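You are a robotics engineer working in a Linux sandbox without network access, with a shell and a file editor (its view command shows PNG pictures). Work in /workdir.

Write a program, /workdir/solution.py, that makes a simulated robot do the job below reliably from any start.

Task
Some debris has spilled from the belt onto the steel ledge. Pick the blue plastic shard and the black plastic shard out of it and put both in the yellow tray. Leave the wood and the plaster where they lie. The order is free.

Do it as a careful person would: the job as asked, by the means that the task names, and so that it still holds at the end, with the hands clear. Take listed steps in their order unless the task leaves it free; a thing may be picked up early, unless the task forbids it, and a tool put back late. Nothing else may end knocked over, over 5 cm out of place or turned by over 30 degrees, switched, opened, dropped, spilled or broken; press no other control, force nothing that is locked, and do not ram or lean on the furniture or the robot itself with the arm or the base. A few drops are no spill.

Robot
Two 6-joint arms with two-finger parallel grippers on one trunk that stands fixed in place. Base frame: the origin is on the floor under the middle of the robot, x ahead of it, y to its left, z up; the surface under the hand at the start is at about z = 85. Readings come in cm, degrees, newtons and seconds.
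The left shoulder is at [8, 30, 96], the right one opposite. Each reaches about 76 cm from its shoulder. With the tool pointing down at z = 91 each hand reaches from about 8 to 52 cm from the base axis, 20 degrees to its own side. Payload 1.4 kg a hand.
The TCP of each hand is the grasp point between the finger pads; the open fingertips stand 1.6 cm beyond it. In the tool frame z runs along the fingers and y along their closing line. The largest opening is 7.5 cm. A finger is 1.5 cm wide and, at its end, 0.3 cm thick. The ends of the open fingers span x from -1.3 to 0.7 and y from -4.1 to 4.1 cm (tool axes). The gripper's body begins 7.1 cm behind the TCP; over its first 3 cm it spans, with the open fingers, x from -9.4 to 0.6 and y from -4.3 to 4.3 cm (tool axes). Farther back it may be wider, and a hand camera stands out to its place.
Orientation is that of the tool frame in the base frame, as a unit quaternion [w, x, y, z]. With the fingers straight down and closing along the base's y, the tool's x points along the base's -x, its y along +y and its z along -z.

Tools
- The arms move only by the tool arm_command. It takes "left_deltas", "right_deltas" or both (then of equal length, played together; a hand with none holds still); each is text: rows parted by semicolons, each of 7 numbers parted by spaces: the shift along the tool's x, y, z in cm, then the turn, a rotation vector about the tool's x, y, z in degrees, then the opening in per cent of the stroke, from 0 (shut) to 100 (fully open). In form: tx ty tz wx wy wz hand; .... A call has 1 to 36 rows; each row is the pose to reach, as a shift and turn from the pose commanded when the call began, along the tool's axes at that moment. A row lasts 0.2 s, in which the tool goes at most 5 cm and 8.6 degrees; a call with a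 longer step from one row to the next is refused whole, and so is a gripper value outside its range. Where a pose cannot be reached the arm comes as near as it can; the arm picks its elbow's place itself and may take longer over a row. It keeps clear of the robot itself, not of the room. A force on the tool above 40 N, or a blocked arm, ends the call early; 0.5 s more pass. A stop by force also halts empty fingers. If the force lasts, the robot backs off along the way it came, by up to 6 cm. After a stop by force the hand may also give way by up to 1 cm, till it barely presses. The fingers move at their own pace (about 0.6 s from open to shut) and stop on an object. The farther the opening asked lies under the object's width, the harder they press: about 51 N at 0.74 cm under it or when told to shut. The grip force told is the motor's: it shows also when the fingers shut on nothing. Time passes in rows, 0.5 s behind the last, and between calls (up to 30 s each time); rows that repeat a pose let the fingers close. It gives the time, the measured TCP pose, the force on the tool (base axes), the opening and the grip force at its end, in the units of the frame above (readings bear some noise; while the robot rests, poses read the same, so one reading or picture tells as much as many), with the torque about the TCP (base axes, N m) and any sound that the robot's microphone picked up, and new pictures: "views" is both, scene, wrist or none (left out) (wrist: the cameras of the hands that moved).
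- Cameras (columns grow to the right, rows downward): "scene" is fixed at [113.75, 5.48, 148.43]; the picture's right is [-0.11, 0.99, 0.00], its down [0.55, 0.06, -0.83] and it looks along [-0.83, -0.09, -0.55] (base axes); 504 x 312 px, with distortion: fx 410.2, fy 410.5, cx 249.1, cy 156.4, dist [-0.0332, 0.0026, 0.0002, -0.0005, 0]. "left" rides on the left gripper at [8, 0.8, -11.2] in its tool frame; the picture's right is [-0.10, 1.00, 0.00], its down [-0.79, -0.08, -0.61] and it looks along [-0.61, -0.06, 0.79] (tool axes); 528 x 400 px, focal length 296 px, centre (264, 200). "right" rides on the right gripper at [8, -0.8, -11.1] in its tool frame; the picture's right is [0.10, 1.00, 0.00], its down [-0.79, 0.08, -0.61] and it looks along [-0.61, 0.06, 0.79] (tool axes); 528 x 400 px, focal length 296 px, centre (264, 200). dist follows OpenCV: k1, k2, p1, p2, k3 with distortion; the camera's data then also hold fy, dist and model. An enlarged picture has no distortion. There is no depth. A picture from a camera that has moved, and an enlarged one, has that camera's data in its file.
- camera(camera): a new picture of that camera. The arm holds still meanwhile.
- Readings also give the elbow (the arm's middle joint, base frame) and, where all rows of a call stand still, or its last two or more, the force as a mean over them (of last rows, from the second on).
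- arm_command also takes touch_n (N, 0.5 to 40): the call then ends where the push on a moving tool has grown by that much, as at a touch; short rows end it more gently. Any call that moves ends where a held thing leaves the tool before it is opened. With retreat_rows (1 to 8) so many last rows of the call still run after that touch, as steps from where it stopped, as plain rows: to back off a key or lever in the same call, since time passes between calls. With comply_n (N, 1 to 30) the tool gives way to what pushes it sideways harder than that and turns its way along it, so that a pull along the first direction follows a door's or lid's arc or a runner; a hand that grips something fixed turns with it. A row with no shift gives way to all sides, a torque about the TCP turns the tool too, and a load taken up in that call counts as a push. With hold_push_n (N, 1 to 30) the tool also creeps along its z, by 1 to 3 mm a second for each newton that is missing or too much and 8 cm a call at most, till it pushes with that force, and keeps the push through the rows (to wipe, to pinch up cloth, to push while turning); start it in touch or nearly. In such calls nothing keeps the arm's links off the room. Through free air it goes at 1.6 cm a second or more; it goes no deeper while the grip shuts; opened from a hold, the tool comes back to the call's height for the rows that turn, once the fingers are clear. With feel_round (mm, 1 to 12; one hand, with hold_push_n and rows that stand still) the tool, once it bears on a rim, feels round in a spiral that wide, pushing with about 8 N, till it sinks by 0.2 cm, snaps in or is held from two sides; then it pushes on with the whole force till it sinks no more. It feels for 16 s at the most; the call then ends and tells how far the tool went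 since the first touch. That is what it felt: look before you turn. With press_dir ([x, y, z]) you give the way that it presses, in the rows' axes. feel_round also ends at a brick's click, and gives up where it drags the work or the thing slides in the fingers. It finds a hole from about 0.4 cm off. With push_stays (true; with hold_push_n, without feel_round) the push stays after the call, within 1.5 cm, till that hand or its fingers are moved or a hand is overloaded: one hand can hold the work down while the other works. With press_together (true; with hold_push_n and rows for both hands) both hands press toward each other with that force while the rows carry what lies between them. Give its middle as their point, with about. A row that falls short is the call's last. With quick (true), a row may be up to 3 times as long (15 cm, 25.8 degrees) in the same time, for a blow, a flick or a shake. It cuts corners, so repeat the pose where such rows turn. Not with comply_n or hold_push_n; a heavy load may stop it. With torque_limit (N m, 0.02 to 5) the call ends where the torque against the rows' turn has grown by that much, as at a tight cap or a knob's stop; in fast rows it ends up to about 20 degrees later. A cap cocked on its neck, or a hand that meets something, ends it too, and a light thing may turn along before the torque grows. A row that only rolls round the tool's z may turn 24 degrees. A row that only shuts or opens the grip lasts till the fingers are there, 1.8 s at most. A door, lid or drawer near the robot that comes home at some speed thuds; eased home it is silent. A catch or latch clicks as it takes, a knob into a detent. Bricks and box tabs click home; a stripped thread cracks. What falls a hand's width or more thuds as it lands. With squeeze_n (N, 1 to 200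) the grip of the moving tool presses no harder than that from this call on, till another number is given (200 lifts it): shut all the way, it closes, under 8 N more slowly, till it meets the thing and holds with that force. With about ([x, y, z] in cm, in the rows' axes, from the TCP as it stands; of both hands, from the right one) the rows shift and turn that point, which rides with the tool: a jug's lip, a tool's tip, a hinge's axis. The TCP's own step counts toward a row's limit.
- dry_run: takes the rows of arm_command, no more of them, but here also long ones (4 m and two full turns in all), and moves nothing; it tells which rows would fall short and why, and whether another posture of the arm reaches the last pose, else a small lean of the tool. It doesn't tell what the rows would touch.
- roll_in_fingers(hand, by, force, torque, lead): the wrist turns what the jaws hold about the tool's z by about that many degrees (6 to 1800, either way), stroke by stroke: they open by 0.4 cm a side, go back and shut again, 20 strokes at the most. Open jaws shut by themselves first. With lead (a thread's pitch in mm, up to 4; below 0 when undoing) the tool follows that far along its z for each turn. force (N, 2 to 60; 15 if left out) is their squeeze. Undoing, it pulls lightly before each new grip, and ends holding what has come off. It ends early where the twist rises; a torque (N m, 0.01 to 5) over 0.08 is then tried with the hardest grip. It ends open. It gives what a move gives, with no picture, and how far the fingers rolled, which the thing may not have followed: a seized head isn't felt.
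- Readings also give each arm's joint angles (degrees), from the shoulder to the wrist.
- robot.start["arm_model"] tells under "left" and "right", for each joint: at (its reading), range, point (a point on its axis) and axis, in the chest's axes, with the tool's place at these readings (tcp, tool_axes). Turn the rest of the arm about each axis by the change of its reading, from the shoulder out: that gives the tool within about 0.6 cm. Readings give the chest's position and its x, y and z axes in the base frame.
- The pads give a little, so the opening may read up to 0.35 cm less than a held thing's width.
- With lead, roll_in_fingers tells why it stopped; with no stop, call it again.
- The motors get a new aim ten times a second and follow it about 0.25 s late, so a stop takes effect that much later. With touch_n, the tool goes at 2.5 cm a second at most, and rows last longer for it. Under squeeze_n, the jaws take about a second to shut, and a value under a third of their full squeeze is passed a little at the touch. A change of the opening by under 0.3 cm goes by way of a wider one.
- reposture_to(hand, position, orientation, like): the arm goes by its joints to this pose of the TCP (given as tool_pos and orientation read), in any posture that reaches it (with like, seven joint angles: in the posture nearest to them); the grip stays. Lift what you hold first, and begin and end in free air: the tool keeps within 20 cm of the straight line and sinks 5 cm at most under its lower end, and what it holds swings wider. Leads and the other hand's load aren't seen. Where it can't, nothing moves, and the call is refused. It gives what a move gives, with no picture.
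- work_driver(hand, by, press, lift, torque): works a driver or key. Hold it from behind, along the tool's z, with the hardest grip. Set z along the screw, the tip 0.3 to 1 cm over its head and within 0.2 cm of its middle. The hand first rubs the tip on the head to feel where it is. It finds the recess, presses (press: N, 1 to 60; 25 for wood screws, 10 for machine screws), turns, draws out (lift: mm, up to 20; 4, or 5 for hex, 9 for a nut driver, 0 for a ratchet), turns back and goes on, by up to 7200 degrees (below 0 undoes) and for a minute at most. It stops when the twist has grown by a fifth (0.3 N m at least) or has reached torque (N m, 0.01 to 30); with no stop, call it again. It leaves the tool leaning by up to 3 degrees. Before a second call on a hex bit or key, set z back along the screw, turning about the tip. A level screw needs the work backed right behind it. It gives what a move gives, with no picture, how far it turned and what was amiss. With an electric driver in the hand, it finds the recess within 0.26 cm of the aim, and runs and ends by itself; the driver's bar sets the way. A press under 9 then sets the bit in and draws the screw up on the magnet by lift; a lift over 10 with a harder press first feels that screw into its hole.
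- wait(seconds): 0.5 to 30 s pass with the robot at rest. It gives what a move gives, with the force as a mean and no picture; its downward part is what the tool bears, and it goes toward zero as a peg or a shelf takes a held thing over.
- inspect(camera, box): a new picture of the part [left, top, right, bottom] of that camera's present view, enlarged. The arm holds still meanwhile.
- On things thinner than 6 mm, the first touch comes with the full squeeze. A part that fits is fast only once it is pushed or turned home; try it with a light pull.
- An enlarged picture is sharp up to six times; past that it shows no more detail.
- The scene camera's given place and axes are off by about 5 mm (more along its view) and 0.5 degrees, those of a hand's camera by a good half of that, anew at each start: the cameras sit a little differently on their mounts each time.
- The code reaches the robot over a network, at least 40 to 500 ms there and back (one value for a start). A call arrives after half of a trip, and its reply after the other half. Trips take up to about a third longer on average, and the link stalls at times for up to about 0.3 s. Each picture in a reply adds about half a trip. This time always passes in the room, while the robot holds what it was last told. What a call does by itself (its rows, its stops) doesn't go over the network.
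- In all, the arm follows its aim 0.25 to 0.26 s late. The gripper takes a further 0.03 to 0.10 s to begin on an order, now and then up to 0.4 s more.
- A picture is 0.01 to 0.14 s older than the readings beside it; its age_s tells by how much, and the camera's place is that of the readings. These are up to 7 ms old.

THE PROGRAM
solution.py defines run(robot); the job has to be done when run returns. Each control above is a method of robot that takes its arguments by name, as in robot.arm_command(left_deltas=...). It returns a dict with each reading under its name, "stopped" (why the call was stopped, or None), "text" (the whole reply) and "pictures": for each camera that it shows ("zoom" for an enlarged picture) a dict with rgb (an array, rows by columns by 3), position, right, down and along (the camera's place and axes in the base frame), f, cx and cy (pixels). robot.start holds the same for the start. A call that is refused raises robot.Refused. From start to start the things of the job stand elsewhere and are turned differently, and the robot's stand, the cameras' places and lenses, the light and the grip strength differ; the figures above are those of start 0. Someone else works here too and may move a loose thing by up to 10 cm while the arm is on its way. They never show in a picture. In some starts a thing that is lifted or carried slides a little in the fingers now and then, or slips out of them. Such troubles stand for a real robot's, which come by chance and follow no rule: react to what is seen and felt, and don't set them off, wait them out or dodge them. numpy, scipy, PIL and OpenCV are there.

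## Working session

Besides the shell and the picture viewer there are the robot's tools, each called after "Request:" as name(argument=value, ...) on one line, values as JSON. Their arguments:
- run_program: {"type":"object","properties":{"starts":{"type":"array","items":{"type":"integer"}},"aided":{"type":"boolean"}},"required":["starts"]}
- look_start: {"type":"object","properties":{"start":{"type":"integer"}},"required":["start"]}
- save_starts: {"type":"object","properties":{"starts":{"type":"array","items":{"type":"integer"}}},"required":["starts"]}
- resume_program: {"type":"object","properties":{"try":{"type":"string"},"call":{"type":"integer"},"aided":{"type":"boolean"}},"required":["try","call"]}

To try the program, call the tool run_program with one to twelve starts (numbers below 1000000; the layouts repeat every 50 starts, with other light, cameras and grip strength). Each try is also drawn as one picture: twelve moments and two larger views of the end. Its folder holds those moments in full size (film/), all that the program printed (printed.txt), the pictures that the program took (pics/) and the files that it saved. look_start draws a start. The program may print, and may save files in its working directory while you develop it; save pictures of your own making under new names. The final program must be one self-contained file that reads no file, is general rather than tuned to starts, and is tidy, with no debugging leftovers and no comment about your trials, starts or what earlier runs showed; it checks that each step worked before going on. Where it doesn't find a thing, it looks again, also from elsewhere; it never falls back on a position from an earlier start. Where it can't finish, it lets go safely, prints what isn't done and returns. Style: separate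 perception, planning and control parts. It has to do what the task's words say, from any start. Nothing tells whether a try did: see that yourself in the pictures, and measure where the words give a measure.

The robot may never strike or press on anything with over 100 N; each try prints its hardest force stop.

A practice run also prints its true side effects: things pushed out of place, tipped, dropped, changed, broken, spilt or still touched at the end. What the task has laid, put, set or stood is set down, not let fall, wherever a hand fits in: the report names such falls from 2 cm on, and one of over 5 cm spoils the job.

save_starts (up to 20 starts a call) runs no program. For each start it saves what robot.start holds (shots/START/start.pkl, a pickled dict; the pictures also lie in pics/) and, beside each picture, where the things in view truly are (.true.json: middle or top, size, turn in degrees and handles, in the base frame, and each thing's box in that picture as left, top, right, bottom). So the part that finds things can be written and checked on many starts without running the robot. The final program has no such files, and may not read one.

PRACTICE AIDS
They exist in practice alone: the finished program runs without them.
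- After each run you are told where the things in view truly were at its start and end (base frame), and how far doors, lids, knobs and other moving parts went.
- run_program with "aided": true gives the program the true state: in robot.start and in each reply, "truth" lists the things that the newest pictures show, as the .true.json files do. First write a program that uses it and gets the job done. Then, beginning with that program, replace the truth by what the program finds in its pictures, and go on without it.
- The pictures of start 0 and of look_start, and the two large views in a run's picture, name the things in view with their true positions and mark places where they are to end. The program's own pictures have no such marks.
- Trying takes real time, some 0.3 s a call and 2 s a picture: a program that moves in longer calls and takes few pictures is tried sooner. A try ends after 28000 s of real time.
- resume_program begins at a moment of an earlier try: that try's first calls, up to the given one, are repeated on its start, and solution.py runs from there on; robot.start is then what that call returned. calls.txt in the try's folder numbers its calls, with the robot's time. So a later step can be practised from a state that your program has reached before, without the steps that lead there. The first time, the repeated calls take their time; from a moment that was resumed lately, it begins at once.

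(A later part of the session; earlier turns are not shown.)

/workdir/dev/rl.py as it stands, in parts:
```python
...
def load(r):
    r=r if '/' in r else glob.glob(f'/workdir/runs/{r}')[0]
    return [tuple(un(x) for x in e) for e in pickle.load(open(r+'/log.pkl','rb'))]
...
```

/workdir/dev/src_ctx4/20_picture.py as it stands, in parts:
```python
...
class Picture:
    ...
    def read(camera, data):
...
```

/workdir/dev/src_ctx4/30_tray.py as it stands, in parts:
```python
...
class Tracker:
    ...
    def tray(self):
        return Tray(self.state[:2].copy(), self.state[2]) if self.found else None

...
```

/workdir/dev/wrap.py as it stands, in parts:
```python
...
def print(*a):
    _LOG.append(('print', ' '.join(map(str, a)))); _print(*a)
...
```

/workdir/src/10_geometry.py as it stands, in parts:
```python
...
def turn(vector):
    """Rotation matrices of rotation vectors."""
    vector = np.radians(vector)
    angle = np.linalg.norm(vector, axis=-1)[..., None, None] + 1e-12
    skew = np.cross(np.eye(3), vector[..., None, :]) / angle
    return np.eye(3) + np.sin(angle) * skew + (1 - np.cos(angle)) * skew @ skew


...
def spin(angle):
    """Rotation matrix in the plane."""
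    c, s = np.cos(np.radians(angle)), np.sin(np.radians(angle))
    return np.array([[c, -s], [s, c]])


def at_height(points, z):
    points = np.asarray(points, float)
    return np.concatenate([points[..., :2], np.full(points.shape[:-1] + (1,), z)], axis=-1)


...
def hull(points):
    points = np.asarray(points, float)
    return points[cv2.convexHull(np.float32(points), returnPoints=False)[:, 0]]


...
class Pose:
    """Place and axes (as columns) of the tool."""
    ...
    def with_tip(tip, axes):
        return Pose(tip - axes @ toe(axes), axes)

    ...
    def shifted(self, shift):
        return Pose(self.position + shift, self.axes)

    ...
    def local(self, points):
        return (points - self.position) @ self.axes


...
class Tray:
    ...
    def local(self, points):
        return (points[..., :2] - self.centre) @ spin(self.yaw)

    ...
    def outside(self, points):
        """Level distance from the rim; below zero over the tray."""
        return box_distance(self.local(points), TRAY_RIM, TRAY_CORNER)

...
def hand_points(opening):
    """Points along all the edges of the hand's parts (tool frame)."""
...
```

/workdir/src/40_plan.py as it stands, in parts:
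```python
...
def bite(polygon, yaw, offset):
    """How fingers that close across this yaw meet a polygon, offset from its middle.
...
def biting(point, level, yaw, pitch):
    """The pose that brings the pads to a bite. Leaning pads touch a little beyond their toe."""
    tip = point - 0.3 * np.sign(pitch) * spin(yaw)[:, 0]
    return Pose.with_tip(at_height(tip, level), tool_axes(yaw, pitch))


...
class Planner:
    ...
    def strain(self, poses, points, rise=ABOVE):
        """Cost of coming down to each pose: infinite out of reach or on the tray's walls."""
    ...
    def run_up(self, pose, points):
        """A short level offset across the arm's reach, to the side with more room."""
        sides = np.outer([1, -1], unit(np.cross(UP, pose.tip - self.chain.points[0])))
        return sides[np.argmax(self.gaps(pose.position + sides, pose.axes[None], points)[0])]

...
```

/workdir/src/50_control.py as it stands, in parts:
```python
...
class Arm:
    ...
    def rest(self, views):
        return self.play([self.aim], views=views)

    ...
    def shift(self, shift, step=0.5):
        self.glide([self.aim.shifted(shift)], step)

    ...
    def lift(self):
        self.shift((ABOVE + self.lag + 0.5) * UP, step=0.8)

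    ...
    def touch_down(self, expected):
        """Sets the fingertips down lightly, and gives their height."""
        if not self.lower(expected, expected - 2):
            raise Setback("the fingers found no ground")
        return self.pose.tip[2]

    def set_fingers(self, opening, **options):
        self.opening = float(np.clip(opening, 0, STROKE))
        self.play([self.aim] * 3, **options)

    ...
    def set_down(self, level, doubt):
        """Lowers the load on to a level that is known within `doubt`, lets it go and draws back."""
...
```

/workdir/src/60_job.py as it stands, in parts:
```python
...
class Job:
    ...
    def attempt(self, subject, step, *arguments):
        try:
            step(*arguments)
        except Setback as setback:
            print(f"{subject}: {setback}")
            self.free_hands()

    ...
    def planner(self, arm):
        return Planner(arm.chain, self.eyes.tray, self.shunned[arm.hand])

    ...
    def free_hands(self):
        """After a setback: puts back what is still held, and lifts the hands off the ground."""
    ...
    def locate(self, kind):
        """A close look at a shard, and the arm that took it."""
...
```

```bash
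cd /workdir && python3 dev/sum.py 018; python3 dev/rl.py 018_start52 -q | head -150; cat shots/2/*scene*.true.json 2>/dev/null | head -80; ls shots/2 shots/2/pics
```

```text
018_start106 SS |17 r black y-24p8c4...w1.6w1.6w1.6w1.6 |49 l wood y-0p-0c1...w1.4 |69 l blue y-6p-0c4...w4.7w3.4w3.1w3.1 W2.7/0 calls 101 cpu 40 wood 2.6cm -4deg tray 0.1cm 1deg
018_start107 SS |17 r black y-90p-0c1...w2.4w1.6w1.6w1.6 |47 l wood y35p16c6...w1.4 |64 l blue y30p8c2...w0.0w0.0w0.0w0.0 [80: blue shard: the fingers hold nothing] [87: blue shard: it is not to be seen]SS [107: blue shard: it is not to be seen]SS [127: blue shard: it is not to be seen]SS [147: blue shard: it is not to be seen]SS [167: blue shard: it is not to be seen] [167: ^^^^^^^^
  File "solution.py", line 1543, in attempt
    self.free_hands()
    ~~~~~~~~~~~~~~~^^
  File "solution.py", line 1816, in _fh
    if s.bad > 5: raise RuntimeError('dev: too many setbacks')
                  ^^^^^^^^^^^^^^^^^^^^^^^^^^^^^^^^^^^^^^^^^^^^
RuntimeError: dev: too many setbacks
] calls 167 cpu 106 wood 7.1cm -2deg tray 0.0cm 0deg
018_start113 SS |17 r black y-6p16c2...w1.6w1.6w1.6w1.6 |51 l wood y-40p8c3....w1.4 |76 l blue y120p-0c2...w3.9w3.3w3.3w3.3 W3.6/0 calls 111 cpu 37 wood 3.5cm -2deg tray 0.0cm 0deg
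018_start51 SS |17 r black y-48p-0c1...w2.1w1.6w1.6w1.6 |49 l wood y20p-0c2....w1.4 |76 l blue y-6p-0c2...w4.5w3.3w3.3w3.3 W2.7/0 calls 109 cpu 35 wood 2.7cm 2deg tray 0.0cm 0deg
018_start52 SS |17 r black y-24p-0c0...w1.6w1.6w1.6w1.6 |48 l wood y20p8c7...w1.4 |69 l blue y-0p8c4...w4.2w2.5w0.0w0.0 [84: blue shard: the fingers hold nothing] |92 l blue y-18p16c16...w3.0w3.0w3.0w3.0STOP@107 [107: blue shard: a move was stopped: stopped in row 3 (left hand): the held thing left the tool; the commanded pose is now the measured one] [108: left hand: the fingers hold nothing] |113 l blue y-24p16c18...w3.0w3.0w2.9w2.9STOP@128 [128: blue shard: a move was stopped: stopped in row 3 (left hand): the held thing left the tool; the commanded pose is now the measured one] [129: left hand: the fingers hold nothing] |134 l blue y-24p16c23...w2.9w1.9STOP@146 [146: blue shard: a move was stopped: stopped in row 3 (left hand): the held thing left the tool; the commanded pose is now the measured one] [147: left hand: the fingers hold nothing] [152: blue shard: there is no way to get at it] [155: blue shard: there is no way to get at it] [155: ^^^^^^^^
  File "solution.py", line 1543, in attempt
    self.free_hands()
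    ~~~~~~~~~~~~~~~^^
  File "solution.py", line 1816, in _fh
    if s.bad > 5: raise RuntimeError('dev: too many setbacks')
                  ^^^^^^^^^^^^^^^^^^^^^^^^^^^^^^^^^^^^^^^^^^^^
RuntimeError: dev: too many setbacks
] calls 155 cpu 80 wood 3.8cm -1deg tray 0.0cm 0deg
018_start53 SS |17 r black y-54p-0c1...w2.2w1.9w1.6w1.6 |47 l wood y-65p-0c3...w1.4 |66 l blue y96p-0c2...w3.4w3.3w3.3w3.3 [87: blue shard: a pose is out of reach] |105 l blue y-84p8c3...w5.0w3.7w3.3w3.3 W2.9/0 calls 137 cpu 47 wood 2.8cm 0deg tray 0.0cm 0deg
018_start54 SS |17 r black y54p16c3...w3.3w2.1w1.6w1.6 |48 l wood y110p-0c6...w1.4 |66 l blue y90p-10c5...w3.9w3.5w3.5w3.4 W2.8/-6 calls 100 cpu 37 wood 3.1cm -5deg tray 0.1cm 0deg
018_start59 SS |17 r black y-84p-0c1...w2.5w2.2w1.6w1.6 |51 l wood y55p8c4.STOP@54 [54: blue shard: a move was stopped: stopped in row 8 (left hand): the force on the tool passed its limit at 40 N (the readings are from after the stop); the commanded pose is now the measured one] |57 l slide y105p-10c10... |71 l wood y55p8c3...w1.4STOP@89 [89: blue shard: a move was stopped: stopped in row 7 (left hand): the force on the tool passed its limit at 40 N (the readings are from after the stop); the commanded pose is now the measured one]STOP@90 [90: blue shard: a move was stopped: stopped in row 2 (left hand): the force on the tool passed its limit at 40 N (the readings are from after the stop); the commanded pose is now the measured one]STOP@91 [91: left hand: a move was stopped: stopped in row 4 (left hand): the force on the tool passed its limit at 40 N (the readings are from after the stop); the commanded pose is now the measured one]STOP@92 [92: blue shard: a move was stopped: stopped in row 3 (left hand): the force on the tool passed its limit at 40 N (the readings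 are from after the stop); the commanded pose is now the measured one]STOP@93 [93: left hand: a move was stopped: stopped in row 5 (left hand): the force on the tool passed its limit at 40 N (the readings are from after the stop); the commanded pose is now the measured one]STOP@94 [94: blue shard: a move was stopped: stopped in row 8 (left hand): the force on the tool passed its limit at 40 N (the readings are from after the stop); the commanded pose is now the measured one]SS |111 l blue y48p-0c6....w3.4w3.4w3.4w3.4SS W1.1/-6 calls 168 cpu 83 wood 1.3cm -2deg tray 0.3cm 1deg
018_start61 SS |17 r black y-36p-0c0...w2.3w1.6w1.6w1.6 |48 l wood y70p-0c3...w1.4 |68 l blue y54p-0c1...w3.9w3.3w3.3w3.3 W3.6/0 calls 102 cpu 36 wood 3.0cm 0deg tray 0.0cm 0deg
018_start62 SS |17 r black y42p24c4...w1.6w1.6w1.6w1.6 |49 l slide y105p-10c14... |64 l slide y60p-0c7... |80 l wood y30p-10c8...w1.4 |101 l blue y18p-0c6...w4.8w3.5w3.2w3.2 W0.7/0 calls 134 cpu 63 wood 0.5cm -1deg tray 0.0cm 0deg
018_start64 SS |17 r black y-66p-0c1...w1.6w1.6w1.6w1.6 |51 l wood y-25p8c4....w1.4 |78 l blue y-42p8c2...w3.4w3.4w3.4w3.3 W3.4/0 calls 113 cpu 39 wood 3.4cm -2deg tray 0.3cm 0deg
018_start69 SS |17 r black y60p8c1...w1.6w1.6w1.6w1.6 |48 l wood y110p-10c4...w1.4 |68 l blue y96p-0c1...w4.2w3.2w3.3w3.3 W2.9/0 calls 100 cpu 36 wood 2.8cm -2deg tray 0.0cm 0deg
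   leads [array([ 49.1, -21. ])] 9
   leads [array([51.1, 30.8])] 9
   study black (array([ 49.07, -20.96]), array([4.2, 1.7]), 0.9, False)
   GRASP [ 49.06 -20.99  85.  ] y-24p-0 op 3.5  cost 0.4 state [44.9  7.3 92.6 -1.8 -3.5 -3.6  0.  -0.2  0.1 -1.2  1.3  0.8  0.2  0.4 -0.2]
   refind (array([-0.04, -0.22]), -0.6)
   refind (array([-0.07,  0.2 ]), 0.6)
   refind (array([-0.06, -0.03]), -0.1)
29 74s set_fingers<grip r tip [ 49.11 -20.84  84.93] lag [ 0.12 -0.06  1.02] [ 0.1 -0.8 -0.3] w 1.63 F 2.8    blue[51.7, 30.7, 85.1]7 tray[44.9, 7.4, 88.7]92 black[49.0, -21.3, 85.5]159 wood[53.8, 30.6, 85.5]0
30 76s set_fingers<grip r tip [ 49.11 -20.84  84.93] lag [ 0.12 -0.06  1.02] [ 0.1 -0.8 -0.3] w 1.63 F 2.6   
31 77s set_fingers<grip r tip [ 49.1  -20.84  84.93] lag [ 0.11 -0.06  1.02] [ 0.1 -0.8 -0.2] w 1.62 F 2.7   
32 79s set_fingers<grip r tip [ 49.12 -20.85  84.94] lag [ 0.13 -0.07  1.03] [ 0.2 -0.8 -0.3] w 1.64 F 4.8   
40 97s set_fingers<set_down<put_in_ r tip [38.81 -1.66 85.83] lag [0.13 0.06 1.44] [ 0.9 -0.3 -0.3] w 2.48 F 0.4    black[39.1, -1.6, 85.8]-166
   study black (array([38.93, -1.53]), array([4.5, 1.7]), 0.7, False)
   study blue (array([51.29, 30.81]), array([7.5, 3.3]), 1.0, True)
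   GRASP [53.37 30.56 85.3 ] y20p8 op 2.6  cost 7.4 state [44.9  7.5 92.5 -1.9 -3.4 -3.7  0.1 -0.   0.1 -0.7  1.2  0.5  0.2  0.2  0. ]
   refind (array([-0.03,  0.01]), 0.3)
   refind (array([-0.  , -0.18]), -0.2)
   refind (array([-0.09,  0.01]), -0.0)
60 153s set_fingers<grip l tip [53.44 30.43 85.38] lag [-0.09  0.03  0.33] [-0.1  0.  -0.1] w 1.37 F 2.1    wood[53.8, 30.7, 85.5]-1
65 163s set_fingers<set_down<move_wo l tip [55.21 33.45 85.11] lag [-0.    0.11  0.13] [ 0.1  0.2 -0.2] w 2.26 F 1.1    wood[55.7, 33.9, 85.2]-1
   study blue (array([51.35, 30.75]), array([7.5, 3.3]), 1.1, False)
   GRASP [51.05 30.69 85.  ] y-0p8 op 5.1  cost 4.5 state [44.9  7.5 92.4 -2.2 -3.4 -3.7  0.1  0.   0.1 -0.7  1.2  0.6  0.2  0.2  0. ]
   refind (array([-0.25,  0.11]), 0.4)
   refind (array([0.01, 0.04]), 0.0)
   refind (array([-0.23, -0.01]), -0.1)
81 196s set_fingers<grip l tip [50.85 30.72 85.11] lag [0.02 0.16 1.55] [-0.1 -0.6 -0.2] w 4.25 F 5.9   
82 198s set_fingers<grip l tip [50.93 30.63 85.12] lag [0.11 0.07 1.56] [-0.1 -0.8 -0.2] w 2.51 F 3.7    blue[59.3, 29.4, 85.1]-5
83 199s set_fingers<grip l tip [51.12 30.65 85.11] lag [0.29 0.09 1.56] [-0.1 -1.4 -0.1] w 0.0 F 7.1   
84 201s set_fingers<grip l tip [51.12 30.63 85.1 ] lag [0.29 0.07 1.54] [-0.1 -1.3 -0.1] w 0.0 F 4.6   
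   ('print', 'blue shard: the fingers hold nothing')
   study blue (array([59.02, 29.56]), array([7.7, 3.4]), 2.1, False)
   GRASP [57.13 29.87 85.  ] y-18p16 op 5.0  cost 16.0 state [44.9  7.4 92.3 -2.2 -3.3 -3.8  0.1  0.   0.2 -0.7  1.2  0.7  0.2  0.1  0. ]
   refind (array([-0.,  0.]), 0.0)
   refind (array([-0.1 , -0.23]), -0.2)
   refind (array([-0.33,  0.16]), 0.2)
103 244s set_fingers<grip l tip [57.2 29.7 85.3] lag [0.03 0.26 0.75] [ 0.3 -0.4  0. ] w 3.05 F 3.0    blue[59.5, 29.4, 85.2]-10 tilt2
104 245s set_fingers<grip l tip [57.21 29.7  85.31] lag [0.04 0.26 0.76] [ 0.3 -0.4  0. ] w 3.05 F 3.1   
105 247s set_fingers<grip l tip [57.21 29.7  85.31] lag [0.04 0.26 0.76] [ 0.3 -0.4  0. ] w 3.05 F 3.4   
106 248s set_fingers<grip l tip [57.22 29.69 85.33] lag [0.05 0.25 0.78] [ 0.3 -0.4  0. ] w 2.97 F 2.9   
107 249s glide<shift<lift l tip [57.18 29.72 85.83] lag [ 0.01  0.28 -3.5 ] [ 0.3 -0.4  0. ] w 1.85 F 1.5 stopped in row 3 (left hand): the held thing left the tool; the commanded pose is now the measured one   blue[59.5, 29.5, 85.1]-11
   ('print', 'blue shard: a move was stopped: stopped in row 3 (left hand): the held thing left the tool; the commanded pose is now the measured one')
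   ('print', 'left hand: the fingers hold nothing')
   study blue (array([59.32, 29.66]), array([7.6, 3.4]), 2.3, False)
   GRASP [56.96 30.33 85.  ] y-24p16 op 4.9  cost 17.8 state [45.   7.4 92.3 -2.1 -3.1 -3.9  0.1  0.   0.2 -0.7  1.2  0.7  0.3  0.1  0. ]
   refind (array([-0.18,  0.05]), 0.4)
   refind (array([-0.03, -0.27]), -0.3)
   refind (array([-0.26,  0.13]), 0.1)
124 290s set_fingers<grip l tip [56.62 29.98 85.17] lag [-0.1   0.15  0.83] [ 0.1 -0.3 -0. ] w 2.96 F 1.6    blue[59.6, 29.1, 85.2]-15 tilt1
125 292s set_fingers<grip l tip [56.64 29.98 85.19] lag [-0.09  0.15  0.84] [-0.  -0.4 -0.1] w 2.95 F 2.5    blue[59.6, 29.1, 85.2]-16 tilt1
126 294s set_fingers<grip l tip [56.64 29.99 85.19] lag [-0.09  0.16  0.84] [ 0.1 -0.4  0.1] w 2.92 F 3.8   
127 296s set_fingers<grip l tip [56.65 30.01 85.21] lag [-0.08  0.18  0.86] [ 0.1 -0.4  0.1] w 2.89 F 3.7    blue[59.6, 29.1, 85.2]-17 tilt2
128 297s glide<shift<lift l tip [56.62 29.99 85.6 ] lag [-0.1   0.16 -3.61] [ 0.1 -0.3  0.1] w 1.71 F -0.3 stopped in row 3 (left hand): the held thing left the tool; the commanded pose is now the measured one   blue[59.7, 29.2, 85.1]-17
   ('print', 'blue shard: a move was stopped: stopped in row 3 (left hand): the held thing left the tool; the commanded pose is now the measured one')
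   ('print', 'left hand: the fingers hold nothing')
   study blue (array([59.47, 29.34]), array([7.6, 3.4]), 2.2, False)
   GRASP [57.19 30.19 85.  ] y-24p16 op 4.8  cost 23.0 state [45.   7.3 92.3 -2.1 -3.1 -4.   0.1  0.   0.2 -0.7  1.2  0.7  0.2  0.1  0. ]
   refind (array([-0.08, -0.04]), 0.3)
   refind (array([-0.01, -0.23]), -0.0)
   refind (array([-0.31,  0.06]), 0.0)
145 341s set_fingers<grip l tip [57.35 29.82 85.1 ] lag [0.01 0.05 0.49] [-0.3 -0.3 -0.1] w 2.88 F 1.3    blue[60.7, 28.7, 85.2]-20
146 342s set_fingers<grip l tip [57.34 29.87 85.1 ] lag [0.   0.1  0.49] [-0.2 -0.2  0.1] w 1.88 F -1.7 stopped in row 3 (left hand): the held thing left the tool; the commanded pose is now the measured one   blue[64.6, 26.9, 85.1]-15
   ('print', 'blue shard: a move was stopped: stopped in row 3 (left hand): the held thing left the tool; the commanded pose is now the measured one')
   ('print', 'left hand: the fingers hold nothing')
   study blue (array([64.54, 27.02]), array([7.8, 3.4]), 2.7, False)
   ('print', 'blue shard: there is no way to get at it')
   study blue (array([64.45, 27.06]), array([7.9, 3.5]), 2.9, False)
   ('print', 'blue shard: there is no way to get at it')
   ('print', 'Traceback (most recent call last):\n  File "solution.py", line 1540, in attempt\n    step(*arguments)\n    ~~~~^^^^^^^^^^^^\n  File "solution.py", line 1567, in advance\n    raise Setback("there is no way to get at it")\n<run_path>.Setback: there is no way to get at it\n\nDuring handling of the above exception, another exception occurred:\n\nTraceback (most recent call last):\n  File "solution.py", line 1820, in run\n    try: _run(_Proxy(robot))\n         ~~~~^^^^^^^^^^^^^^^\n  File "solution.py", line 1773, in run\n    Job(robot).run()\n    ~~~~~~~~~~~~~~^^\n  File "solution.py",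 line 1529, in run\n    self.attempt(f"{kind.colour} shard", self.advance, kind)\n    ~~~~~~~~~~~~^^^^^^^^^^^^^^^^^^^^^^^^^^^^^^^^^^^^^^^^^^^^\n  File "solution.py", line 1543, in attempt\n    self.free_hands()\n    ~~~~~~~~~~~~~~~^^\n  File "solution.py", line 1816, in _fh\n    if s.bad > 5: raise RuntimeError(\'dev: too many setbacks\')\n                  ^^^^^^^^^^^^^^^^^^^^^^^^^^^^^^^^^^^^^^^^^^^^\nRuntimeError: dev: too many setbacks\n')
   ('cpu', 80.496529156)
shots/2:
pics
start.pkl

shots/2/pics:
000_left.json
000_left.png
000_left.true.json
000_right.json
000_right.png
000_right.true.json
000_scene.json
000_scene.png
000_scene.true.json
```

```bash
cd /workdir && python3 dev/rl.py 018_start107 64 81 | cut -c1-250; python3 dev/rl.py 018_start52 76 84 | cut -c1-250; sed -n 70,84p runs/018_start107/calls.txt | cut -c1-300; python3 - <<'E'
import json
for t in json.load(open('/workdir/shots/2/pics/000_scene.true.json'))['things'] if isinstance(json.load(open('/workdir/shots/2/pics/000_scene.true.json')),dict) else json.load(open('/workdir/shots/2/pics/000_scene.true.json')):
    if t['name']=='plastic shard' and t['size'][0]>7: print(t)
E
```

```text
   study blue (array([52.78, 31.36]), array([7.6, 3.3]), 1.2, False)
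   GRASP [52.57 31.13 85.  ] y30p8 op 5.0  cost 2.1 state [44.2  5.1 91.1 -0.1 -0.5  1.8 -0.   0.1  0.   2.3  0.3  1.   0.2 -0.1 -0.1]
65 172s follow<go<home_in l tip [52.45 30.89 88.1 ] lag [-0.12 -0.23 -0.4 ] [-0.5  0.9 -0.9] w 4.96 F 1.6    blue[53.2, 31.4, 85.1]33 tray[44.2, 4.8, 88.7]91 black[42.1, -4.4, 85.8]39 wood[58.0, 32.5, 85.2]14
66 172s rest<track<home_in l tip [52.44 30.9  88.09] lag [-0.13 -0.22 -0.41] [-0.5  0.9 -0.9] w 4.96 F 1.4   
   refind (array([-0.14,  0.06]), 0.0)
67 176s glide<hop l tip [52.51 31.46 86.55] lag [-0.06  0.05 -0.45] [-0.4  0.8 -0.3] w 4.96 F 2.1   
68 177s rest<track<home_in l tip [52.51 31.46 86.55] lag [-0.06  0.05 -0.45] [-0.4  0.8 -0.3] w 4.96 F 1.1   
   refind (array([-0.03, -0.25]), -0.2)
69 180s glide<hop l tip [52.37 30.96 86.67] lag [-0.09  0.08 -0.33] [-0.3  0.5 -0.3] w 4.96 F 0.6   
70 182s glide<shift<lower l tip [52.28 30.93 85.5 ] lag [-0.18  0.05 -0.24] [-0.3  0.6 -0.3] w 4.96 F 0.7   
71 183s glide<shift<lower l tip [52.33 30.95 85.24] lag [-0.13  0.06 -0.15] [-0.3  0.4 -0.3] w 4.96 F 0.8   
72 184s glide<shift<lower l tip [52.31 30.92 84.91] lag [-0.15  0.03 -0.13] [-0.4  0.4 -0.2] w 4.96 F 1.6   
73 186s glide<shift<lower l tip [52.31 30.92 84.86] lag [-0.15  0.03  0.18] [-0.2  0.2 -0.2] w 4.97 F 2.9   
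74 187s glide<shift<lower l tip [52.32 30.96 84.84] lag [-0.14  0.07  0.51] [-0.2  0.2 -0.2] w 4.97 F 3.0   
75 188s rest<track<home_in l tip [52.32 30.96 84.84] lag [-0.14  0.07  0.51] [-0.2  0.2 -0.2] w 4.97 F 3.1   
   refind (array([0.06, 0.03]), 0.0)
76 190s glide<shift<put_in_tray l tip [52.33 30.95 84.82] lag [-0.13  0.07  1.19] [-0.3  0.2 -0.2] w 4.97 F 6.2   
77 194s set_fingers<grip l tip [52.56 30.93 84.8 ] lag [0.1  0.04 1.16] [-0.3 -0.8 -0.1] w 0.02 F 1.6    blue[65.7, 38.7, 85.1]36 wood[62.1, 31.4, 85.2]22
78 195s set_fingers<grip l tip [52.56 30.93 84.79] lag [0.1  0.04 1.15] [-0.3 -0.8 -0.1] w 0.02 F 2.0   
79 196s set_fingers<grip l tip [52.56 30.93 84.79] lag [0.1  0.04 1.15] [-0.3 -0.8 -0.1] w 0.02 F 2.4   
80 198s set_fingers<grip l tip [52.56 30.93 84.79] lag [0.1  0.04 1.15] [-0.3 -0.8 -0.1] w 0.02 F 2.7   
   ('print', 'blue shard: the fingers hold nothing')
81 200s glide<shift<lift l tip [52.55 30.9  89.19] lag [0.09 0.01 0.4 ] [-0.2 -0.3 -0.2] w 0.02 F -1.7   
76 184s glide<shift<lower l tip [50.83 30.78 85.2 ] lag [0.   0.22 0.24] [ 0.2  0.1 -0.1] w 5.05 F 1.2    blue[51.7, 30.7, 85.1]7 tray[44.9, 7.4, 88.7]92 black[39.1, -1.6, 85.8]-166 wood[55.7, 33.9, 85.2]-1
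77 186s glide<shift<lower l tip [50.82 30.79 85.19] lag [-0.01  0.23  0.58] [ 0.2  0.  -0.1] w 5.05 F 2.9   
78 187s glide<shift<lower l tip [50.83 30.8  85.18] lag [0.   0.24 0.92] [ 0.2  0.  -0.1] w 5.05 F 3.8   
79 188s rest<track<home_in l tip [50.83 30.8  85.18] lag [0.   0.24 0.92] [ 0.2  0.  -0.1] w 5.05 F 4.0   
   refind (array([-0.23, -0.01]), -0.1)
80 190s glide<shift<put_in_tray l tip [50.82 30.8  85.14] lag [-0.01  0.24  1.58] [ 0.1 -0.1 -0.2] w 5.05 F 6.8   
81 196s set_fingers<grip l tip [50.85 30.72 85.11] lag [0.02 0.16 1.55] [-0.1 -0.6 -0.2] w 4.25 F 5.9   
82 198s set_fingers<grip l tip [50.93 30.63 85.12] lag [0.11 0.07 1.56] [-0.1 -0.8 -0.2] w 2.51 F 3.7    blue[59.3, 29.4, 85.1]-5
83 199s set_fingers<grip l tip [51.12 30.65 85.11] lag [0.29 0.09 1.56] [-0.1 -1.4 -0.1] w 0.0 F 7.1   
84 201s set_fingers<grip l tip [51.12 30.63 85.1 ] lag [0.29 0.07 1.54] [-0.1 -1.3 -0.1] w 0.0 F 4.6   
   ('print', 'blue shard: the fingers hold nothing')
70 182.0 s arm_command
71 183.2 s arm_command
72 184.4 s arm_command
73 185.6 s arm_command
74 186.8 s arm_command
75 187.8 s arm_command
76 189.5 s arm_command
77 193.7 s arm_command
78 195.1 s arm_command
79 196.4 s arm_command
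80 197.8 s arm_command
81 200.2 s arm_command
82 203.2 s arm_command
83 204.2 s arm_command
84 207.7 s arm_command
{'name': 'plastic shard', 'centre': [51.7, 30.7, 85.1], 'size': [7.9, 3.5, 0.3], 'yaw': 7.0, 'tilt': 0, 'foot_top_z': [85.0, 85.3], 'box': [265, 257, 292, 284]}
```

```bash
cd /workdir && cat > dev/exp_shot.py <<'E'
import numpy as np
from scipy.spatial.transform import Rotation
def run(robot):
    h='left'; o=robot.start
    def R(o):
        w,x,y,z=o[h+'_orientation']; return Rotation.from_quat([x,y,z,w]).as_matrix()
    A=R(o); S={'op':o[h+'_width']}
    def mv(d,ops,**k):
        dd=A.T@np.array(d,float); n=len(ops)
        rows=[np.r_[dd*min(1,(i+1)/max(1,n-1)),0,0,0,op/7.5*100] for i,op in enumerate(ops)]
        o=robot.arm_command(left_deltas=';'.join(' '.join(f'{v:.3f}' for v in r) for r in rows),**k)
        tip=np.array(o[h+'_tool_pos'])+R(o)@[0.65,0,1.6]
        b=[(t['centre'],t['yaw'],t.get('tilt')) for t in o.get('truth',[]) if t['name']=='plastic shard' and t['size'][0]>7]
        print(d,round(ops[-1],2),k,tip.round(2),'w',o[h+'_width'],o[h+'_gripper_force'],(o['stopped'] or '')[30:60],*(b[0] if b else []))
        return o
    mv([0,0,-0.7],[5,5,5])
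    for i in range(6):
        o=mv([0,0,0],[0]*3,squeeze_n=4)
        if o[h+'_width']<1: break
        mv([0,0,0],[5]*3,squeeze_n=16)
E
cp dev/exp_shot.py solution.py
```

```text
(no output)
```

Request:
resume_program(try="018_start107", call=75, aided=true)

```text
start 107: the program ran to its end; ended at 192 s after 2 calls; force stops 0; side effects: none; picture: runs/020_start107/film.png
truly, at the start (base frame, cm): plastic shard middle [53.1, 31.5, 85.1], turned 31.0 degrees; plastic tray middle [44.2, 4.8, 88.7], turned 91.0 degrees; plastic shard middle [38.4, -17.9, 85.4], turned -85.0 degrees; chipboard chip middle [40.0, -25.8, 85.4], turned -90.0 degrees; plywood chip middle [54.0, -28.9, 85.6], turned -90.0 degrees; pine stick middle [39.0, 41.0, 85.4], turned -50.0 degrees; small plasterboard piece middle [54.0, 44.0, 85.4], turned -90.0 degrees; weathered splinter middle [72.0, -34.3, 86.5], turned -117.0 degrees; pine splinter middle [55.1, 32.3, 85.5], turned 24.0 degrees; chipboard piece middle [74.7, -33.3, 85.6], turned -66.0 degrees; weathered offcut middle [73.9, -16.8, 85.7], turned -136.0 degrees; weathered offcut middle [76.5, -44.5, 85.7], turned -154.0 degrees; pine block middle [76.7, -45.3, 88.6], turned -114.0 degrees; plaster lump middle [75.1, -10.0, 86.9], turned -149.0 degrees; pine splinter middle [69.9, 50.7, 85.2], turned -90.0 degrees; pine stick middle [82.0, -34.5, 88.5], turned -132.0 degrees
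truly, at the end (base frame, cm): plastic shard middle [58.8, 35.4, 85.1], turned 38.0 degrees; plastic tray middle [44.2, 4.8, 88.7], turned 91.0 degrees; plastic shard middle [42.1, -4.4, 85.8], turned 39.0 degrees; pine splinter middle [59.2, 32.2, 85.2], turned 30.0 degrees; small plasterboard piece middle [54.0, 44.0, 85.4], turned -90.0 degrees; pine stick middle [39.0, 41.0, 85.4], turned -50.0 degrees; pine splinter middle [71.2, 33.8, 85.2], turned -66.0 degrees; pine splinter middle [70.8, 20.0, 85.3], turned -34.0 degrees; pine splinter middle [75.4, 38.0, 85.2], turned -38.0 degrees; chipboard chip middle [40.0, -25.8, 85.4], turned -90.0 degrees; pine splinter middle [69.9, 50.7, 85.2], turned -90.0 degrees; pine splinter middle [76.1, 47.7, 85.3], turned -95.0 degrees; weathered splinter middle [82.2, 34.2, 85.3], turned -42.0 degrees; chipboard chip middle [80.5, 43.7, 85.3], turned -62.0 degrees; plastic trim piece middle [83.2, 28.8, 86.8], turned -30.0 degrees; plywood chip middle [54.0, -28.9, 85.6], turned -90.0 degrees
[0, 0, -0.7] 5 {} [51.92 30.86 84.94] w 5.01 0.0  [53.2, 31.4, 85.1] 32.0 0
[0, 0, 0] 0 {'squeeze_n': 4} [52.27 30.82 84.92] w 0.0 5.2  [58.8, 35.4, 85.1] 38.0 0
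```

```bash
cd /workdir && python3 - <<'E'
s=open('dev/exp_shot.py').read()
s=s[:s.index("    mv([0,0,-0.7]")]
open('dev/exp_shot_head.py','w').write(s)
open('solution.py','w').write(s+'''
    mv([0,0,-0.7],[5,5,5])
    for op in (4.2,3.85,3.5,3.15,2.8,2.45,2.1):
        o=mv([0,0,0],[op]*3,squeeze_n=16)
    mv([0,0,2],[op]*4)
''')
E
```

```text
(no output)
```

Request:
resume_program(try="018_start107", call=75, aided=true)

```text
start 107: the program ran to its end; ended at 202 s after 9 calls; force stops 0; side effects: none; picture: runs/021_start107/film.png
truly, at the start (base frame, cm): plastic shard middle [53.1, 31.5, 85.1], turned 31.0 degrees; plastic tray middle [44.2, 4.8, 88.7], turned 91.0 degrees; plastic shard middle [38.4, -17.9, 85.4], turned -85.0 degrees; chipboard chip middle [40.0, -25.8, 85.4], turned -90.0 degrees; plywood chip middle [54.0, -28.9, 85.6], turned -90.0 degrees; pine stick middle [39.0, 41.0, 85.4], turned -50.0 degrees; small plasterboard piece middle [54.0, 44.0, 85.4], turned -90.0 degrees; weathered splinter middle [72.0, -34.3, 86.5], turned -117.0 degrees; pine splinter middle [55.1, 32.3, 85.5], turned 24.0 degrees; chipboard piece middle [74.7, -33.3, 85.6], turned -66.0 degrees; weathered offcut middle [73.9, -16.8, 85.7], turned -136.0 degrees; weathered offcut middle [76.5, -44.5, 85.7], turned -154.0 degrees; pine block middle [76.7, -45.3, 88.6], turned -114.0 degrees; plaster lump middle [75.1, -10.0, 86.9], turned -149.0 degrees; pine splinter middle [69.9, 50.7, 85.2], turned -90.0 degrees; pine stick middle [82.0, -34.5, 88.5], turned -132.0 degrees
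truly, at the end (base frame, cm): plastic shard middle [58.1, 33.5, 85.1], turned 26.0 degrees; plastic tray middle [44.2, 4.8, 88.7], turned 91.0 degrees; plastic shard middle [42.1, -4.4, 85.8], turned 39.0 degrees; pine splinter middle [60.2, 31.5, 85.2], turned 39.0 degrees; small plasterboard piece middle [54.0, 44.0, 85.4], turned -90.0 degrees; pine stick middle [39.0, 41.0, 85.4], turned -50.0 degrees; pine splinter middle [71.2, 33.8, 85.2], turned -66.0 degrees; pine splinter middle [70.8, 20.0, 85.3], turned -34.0 degrees; pine splinter middle [75.4, 38.0, 85.2], turned -38.0 degrees; chipboard chip middle [40.0, -25.8, 85.4], turned -90.0 degrees; pine splinter middle [69.9, 50.7, 85.2], turned -90.0 degrees; pine splinter middle [76.1, 47.7, 85.3], turned -95.0 degrees; weathered splinter middle [82.2, 34.2, 85.3], turned -42.0 degrees; plywood chip middle [54.0, -28.9, 85.6], turned -90.0 degrees; chipboard chip middle [80.5, 43.7, 85.3], turned -62.0 degrees; plastic trim piece middle [83.2, 28.8, 86.8], turned -30.0 degrees
[0, 0, -0.7] 5 {} [51.91 30.86 84.94] w 5.01 0.1  [53.2, 31.4, 85.1] 32.0 0
[0, 0, 0] 4.2 {'squeeze_n': 16} [52.1  31.02 84.93] w 4.17 0.0  [53.2, 31.4, 85.1] 32.0 0
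[0, 0, 0] 3.85 {'squeeze_n': 16} [52.17 30.91 84.94] w 3.87 0.0  [53.2, 31.4, 85.1] 32.0 0
[0, 0, 0] 3.5 {'squeeze_n': 16} [52.21 30.86 84.93] w 3.59 0.1  [53.2, 31.4, 85.1] 32.0 0
[0, 0, 0] 3.15 {'squeeze_n': 16} [52.19 30.91 84.93] w 3.59 1.3  [56.0, 33.2, 85.1] 39.0 0
[0, 0, 0] 2.8 {'squeeze_n': 16} [52.21 30.84 84.94] w 2.82 0.1  [58.1, 33.5, 85.1] 26.0 0
[0, 0, 0] 2.45 {'squeeze_n': 16} [52.24 30.82 84.94] w 2.54 0.0  [58.1, 33.5, 85.1] 26.0 0
[0, 0, 0] 2.1 {'squeeze_n': 16} [52.18 31.03 84.96] w 2.54 0.1  [58.1, 33.5, 85.1] 26.0 0
[0, 0, 2] 2.1 {} [52.01 30.96 86.2 ] w 2.13 0.0  [58.1, 33.5, 85.1] 26.0 0
```

```bash
cd /workdir && cat > dev/exp_stat.py <<'E'

# ---- experiment: statistics of blind grips on the blue shard
import json as _json, time as _time
def run(robot):
    job = Job(robot); kind = SHARDS[1]; rng = np.random.default_rng(int(abs(robot.start['left_tool_pos'][0])*1000) % 9973)
    out = open('trials.txt', 'w')
    for _ in range(6):
        arm, shard = job.locate(kind)
        if shard.wood is None: break
        job.attempt('x', job.advance, kind)
    def blue():
        for t in arm.reply.get('truth', []):
            if t['name'] == 'plastic shard' and t['size'][0] == 7.9: return np.array(t['centre']), t['yaw'], t.get('tilt')
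    def debris():
        return np.array([t['centre'][:2] for t in arm.reply['truth'] if t['name'] != 'plastic tray' and not (t['name'] == 'plastic shard' and t['size'][0] == 7.9)])
    c, y, _ = blue(); local = (shard.outline - shard.middle) @ spin(y); off = shard.middle - (c[:2] + spin(y) @ [-0.4, 0])
    spots = np.array(list(product(range(42, 51), range(24, 42))), float) * [1, SIDES[arm.hand]]
    score = np.minimum(np.linalg.norm(spots[:, None] - debris(), axis=-1).min(axis=1), job.eyes.tray.outside(spots) - 2)
    home = spots[np.argmax(score)]; out.write(f'#home {home} {score.max():.1f} local {local.round(2).tolist()}\n')
    n = bad = 0; t0 = _time.time(); pl = job.planner(arm)
    while n < N_TRIALS and bad < 8:
        try:
            if blue() is None: arm.rest('both')
            c, y, _ = blue(); mid = c[:2] + spin(y) @ [-0.4, 0] + off; outline = hull(local @ spin(y).T + mid)
            away = np.linalg.norm(mid - home) > 4 or n % 10 == 0
            for _ in range(40):
                r = draw(rng, away)
                flip = abs((y + 180) % 360 - 180) > 90
                yaw = (y + 180 * flip + r['skew'] + 180) % 360 - 180; sgn = -1 if flip else 1
                met = bite(outline, yaw, sgn * r['off'])
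                if met is None: continue
                target = biting(met[0], 85.0, yaw, sgn * r['pitch'])
                target = Pose.with_tip(target.tip + r['side'] * at_height(spin(yaw)[:, 1], 0), turn(r['roll'] * at_height(spin(yaw)[:, 0], 0)) @ target.axes)
                if pl.strain([target], hand_points(5.2))[0] < 3: break
            else: out.write('#unreachable\n'); break
            arm.opening = round(met[1] + 1.8, 1)
            job.go(arm, target.shifted(ABOVE * UP)); ru = pl.run_up(target, arm.points)
            arm.hop(target.shifted(1.2 * UP), ru)
            r['z'] = round(arm.touch_down(85.0), 2)
            if r['press']: arm.shift(-r['press'] * UP)
            r['lag'] = round(arm.lag, 2); r['yaw'] = round(yaw); r['sgn'] = sgn; r['bw'] = round(met[1], 2); r['wedge'] = round(met[2], 1)
            c0, y0, _ = blue(); r['pre'] = round(np.linalg.norm(c0 - c), 1); r['steps'] = []
            for sq in r['sq']:
                arm.set_fingers(0, squeeze_n=sq); b = blue()
                r['steps'].append([arm.width] + ([] if b is None else [*((b[0] - c0)[:2] @ spin(y0)).round(1), (b[1] - y0 + 180) % 360 - 180, b[2]]))
                if arm.width < 1: break
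            job.picked_at = arm.pose
            try:
                arm.lift(); b = blue(); r['held'] = bool(arm.width > 2 and b is not None and b[0][2] > 86.5); r['tilt'] = b and b[2]
            except Setback: r['held'] = False; arm.lift()
            r['w'] = arm.width
            out.write(_json.dumps(r) + '\n'); out.flush(); n += 1; bad = 0
            if r['held']:
                if away:
                    for _ in range(30):
                        b = blue(); goal = Pose.with_tip(at_height(home, 85.0), turn([0, 0, rng.uniform(100, 260) - b[1]]) @ job.picked_at.axes)
                        if pl.strain([goal], hand_points(5.2))[0] < 3: break
                    else: goal = Pose.with_tip(at_height(home, 85.0), turn([0, 0, rng.uniform(-1, 1) * 100]) @ job.picked_at.axes)
                    job.go(arm, goal.shifted(ABOVE * UP))
                arm.set_down(r['z'], 0.0)
        except Setback as s:
            bad += 1; out.write('#' + str(s) + '\n'); arm.load = None; job.free_hands()
    print(n, 'trials', round(_time.time() - t0))
E
cat src/*.py dev/exp_stat.py > solution.py; cat >> solution.py <<'E'
N_TRIALS = 60
def draw(rng, away):
    return dict(pitch=int(rng.choice([-8, 0] if away else [-16, -8, 0, 0, 4, 8, 8, 16])), press=float(rng.choice([0, 0.7])), off=round(rng.uniform(-1.5, 0.7), 1), skew=int(rng.integers(-4, 5)),
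                side=0.0, roll=int(rng.choice([-2, 0, 2])), sq=[[4, 7.5, 16], [16]][rng.integers(2)])
E
```

```text
(no output)
```

Request:
run_program(starts=[107,51], aided=true)

```text
start 107: the program ran to its end; ended at 107 s after 41 calls; force stops 0; side effects: none; picture: runs/022_start107/film.png
truly, at the start (base frame, cm): plastic shard middle [53.1, 31.5, 85.1], turned 31.0 degrees; plastic tray middle [44.2, 4.8, 88.7], turned 91.0 degrees; plastic shard middle [38.4, -17.9, 85.4], turned -85.0 degrees; chipboard chip middle [40.0, -25.8, 85.4], turned -90.0 degrees; plywood chip middle [54.0, -28.9, 85.6], turned -90.0 degrees; pine stick middle [39.0, 41.0, 85.4], turned -50.0 degrees; small plasterboard piece middle [54.0, 44.0, 85.4], turned -90.0 degrees; weathered splinter middle [72.0, -34.3, 86.5], turned -117.0 degrees; pine splinter middle [55.1, 32.3, 85.5], turned 24.0 degrees; chipboard piece middle [74.7, -33.3, 85.6], turned -66.0 degrees; weathered offcut middle [73.9, -16.8, 85.7], turned -136.0 degrees; weathered offcut middle [76.5, -44.5, 85.7], turned -154.0 degrees; pine block middle [76.7, -45.3, 88.6], turned -114.0 degrees; plaster lump middle [75.1, -10.0, 86.9], turned -149.0 degrees; pine splinter middle [69.9, 50.7, 85.2], turned -90.0 degrees; pine stick middle [82.0, -34.5, 88.5], turned -132.0 degrees
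truly, at the end (base frame, cm): plastic shard middle [53.0, 31.5, 85.1], turned 35.0 degrees; plastic tray middle [44.2, 4.8, 88.7], turned 91.0 degrees; plastic shard middle [38.4, -17.9, 85.4], turned -85.0 degrees; pine splinter middle [57.7, 32.5, 85.2], turned 14.0 degrees; small plasterboard piece middle [54.0, 44.0, 85.4], turned -90.0 degrees; pine stick middle [39.0, 41.0, 85.4], turned -50.0 degrees; pine splinter middle [70.7, 27.8, 85.3], turned -48.0 degrees; pine splinter middle [71.2, 33.8, 85.2], turned -66.0 degrees; pine splinter middle [70.8, 20.0, 85.3], turned -34.0 degrees; pine splinter middle [75.4, 38.0, 85.2], turned -38.0 degrees; chipboard chip middle [40.0, -25.8, 85.4], turned -90.0 degrees; pine splinter middle [69.9, 50.7, 85.2], turned -90.0 degrees; pine splinter middle [76.1, 47.7, 85.3], turned -95.0 degrees; weathered splinter middle [82.2, 34.2, 85.3], turned -42.0 degrees; plywood chip middle [54.0, -28.9, 85.6], turned -90.0 degrees; chipboard chip middle [80.5, 43.7, 85.3], turned -62.0 degrees
0 trials 1

start 51: the program ran to its end; ended at 1360 s after 765 calls; force stops 0; side effects: plaster was pushed out of place; picture: runs/022_start51/film.png
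truly, at the start (base frame, cm): plastic shard middle [45.3, 30.6, 85.1], turned -178.0 degrees; plastic tray middle [44.0, 11.7, 88.7], turned 173.0 degrees; plastic shard middle [45.7, -26.7, 85.4], turned -47.0 degrees; chipboard chip middle [40.0, -25.8, 85.4], turned -90.0 degrees; pine splinter middle [43.3, 30.9, 85.5], turned 175.0 degrees; plywood chip middle [54.0, -28.9, 85.6], turned -90.0 degrees; small plasterboard piece middle [54.0, 44.0, 85.4], turned -90.0 degrees; pine stick middle [39.0, 41.0, 85.4], turned -50.0 degrees; pine splinter middle [70.7, 27.8, 85.3], turned -48.0 degrees; pine splinter middle [71.2, 33.8, 85.2], turned -66.0 degrees; pine splinter middle [75.4, 38.0, 85.2], turned -38.0 degrees; pine splinter middle [69.9, 50.7, 85.2], turned -90.0 degrees; pine splinter middle [76.1, 47.7, 85.3], turned -95.0 degrees; weathered splinter middle [72.0, -34.3, 86.5], turned -117.0 degrees; weathered splinter middle [82.2, 34.2, 85.3], turned -42.0 degrees; plastic trim piece middle [83.2, 28.8, 86.8], turned -30.0 degrees
truly, at the end (base frame, cm): plastic shard middle [51.3, 38.2, 85.1], turned 136.0 degrees; plastic tray middle [44.0, 11.7, 88.7], turned 173.0 degrees; plastic shard middle [45.7, -26.7, 85.4], turned -47.0 degrees; small plasterboard piece middle [53.5, 40.9, 85.4], turned -52.0 degrees; pine splinter middle [42.1, 33.4, 85.2], turned 165.0 degrees; pine stick middle [39.0, 41.0, 85.4], turned -50.0 degrees; pine splinter middle [70.7, 27.8, 85.3], turned -48.0 degrees; pine splinter middle [69.9, 50.7, 85.2], turned -90.0 degrees; pine splinter middle [75.4, 38.0, 85.2], turned -38.0 degrees; pine splinter middle [70.8, 20.0, 85.3], turned -34.0 degrees; chipboard chip middle [40.0, -25.8, 85.4], turned -90.0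 degrees; pine splinter middle [76.1, 47.7, 85.3], turned -95.0 degrees; chipboard chip middle [80.5, 43.7, 85.3], turned -62.0 degrees; plaster lump middle [76.2, 53.9, 85.6], turned -39.0 degrees; weathered splinter middle [82.2, 34.2, 85.3], turned -42.0 degrees; chipboard chip middle [80.2, 48.1, 85.2], turned -52.0 degrees
60 trials 1963
```

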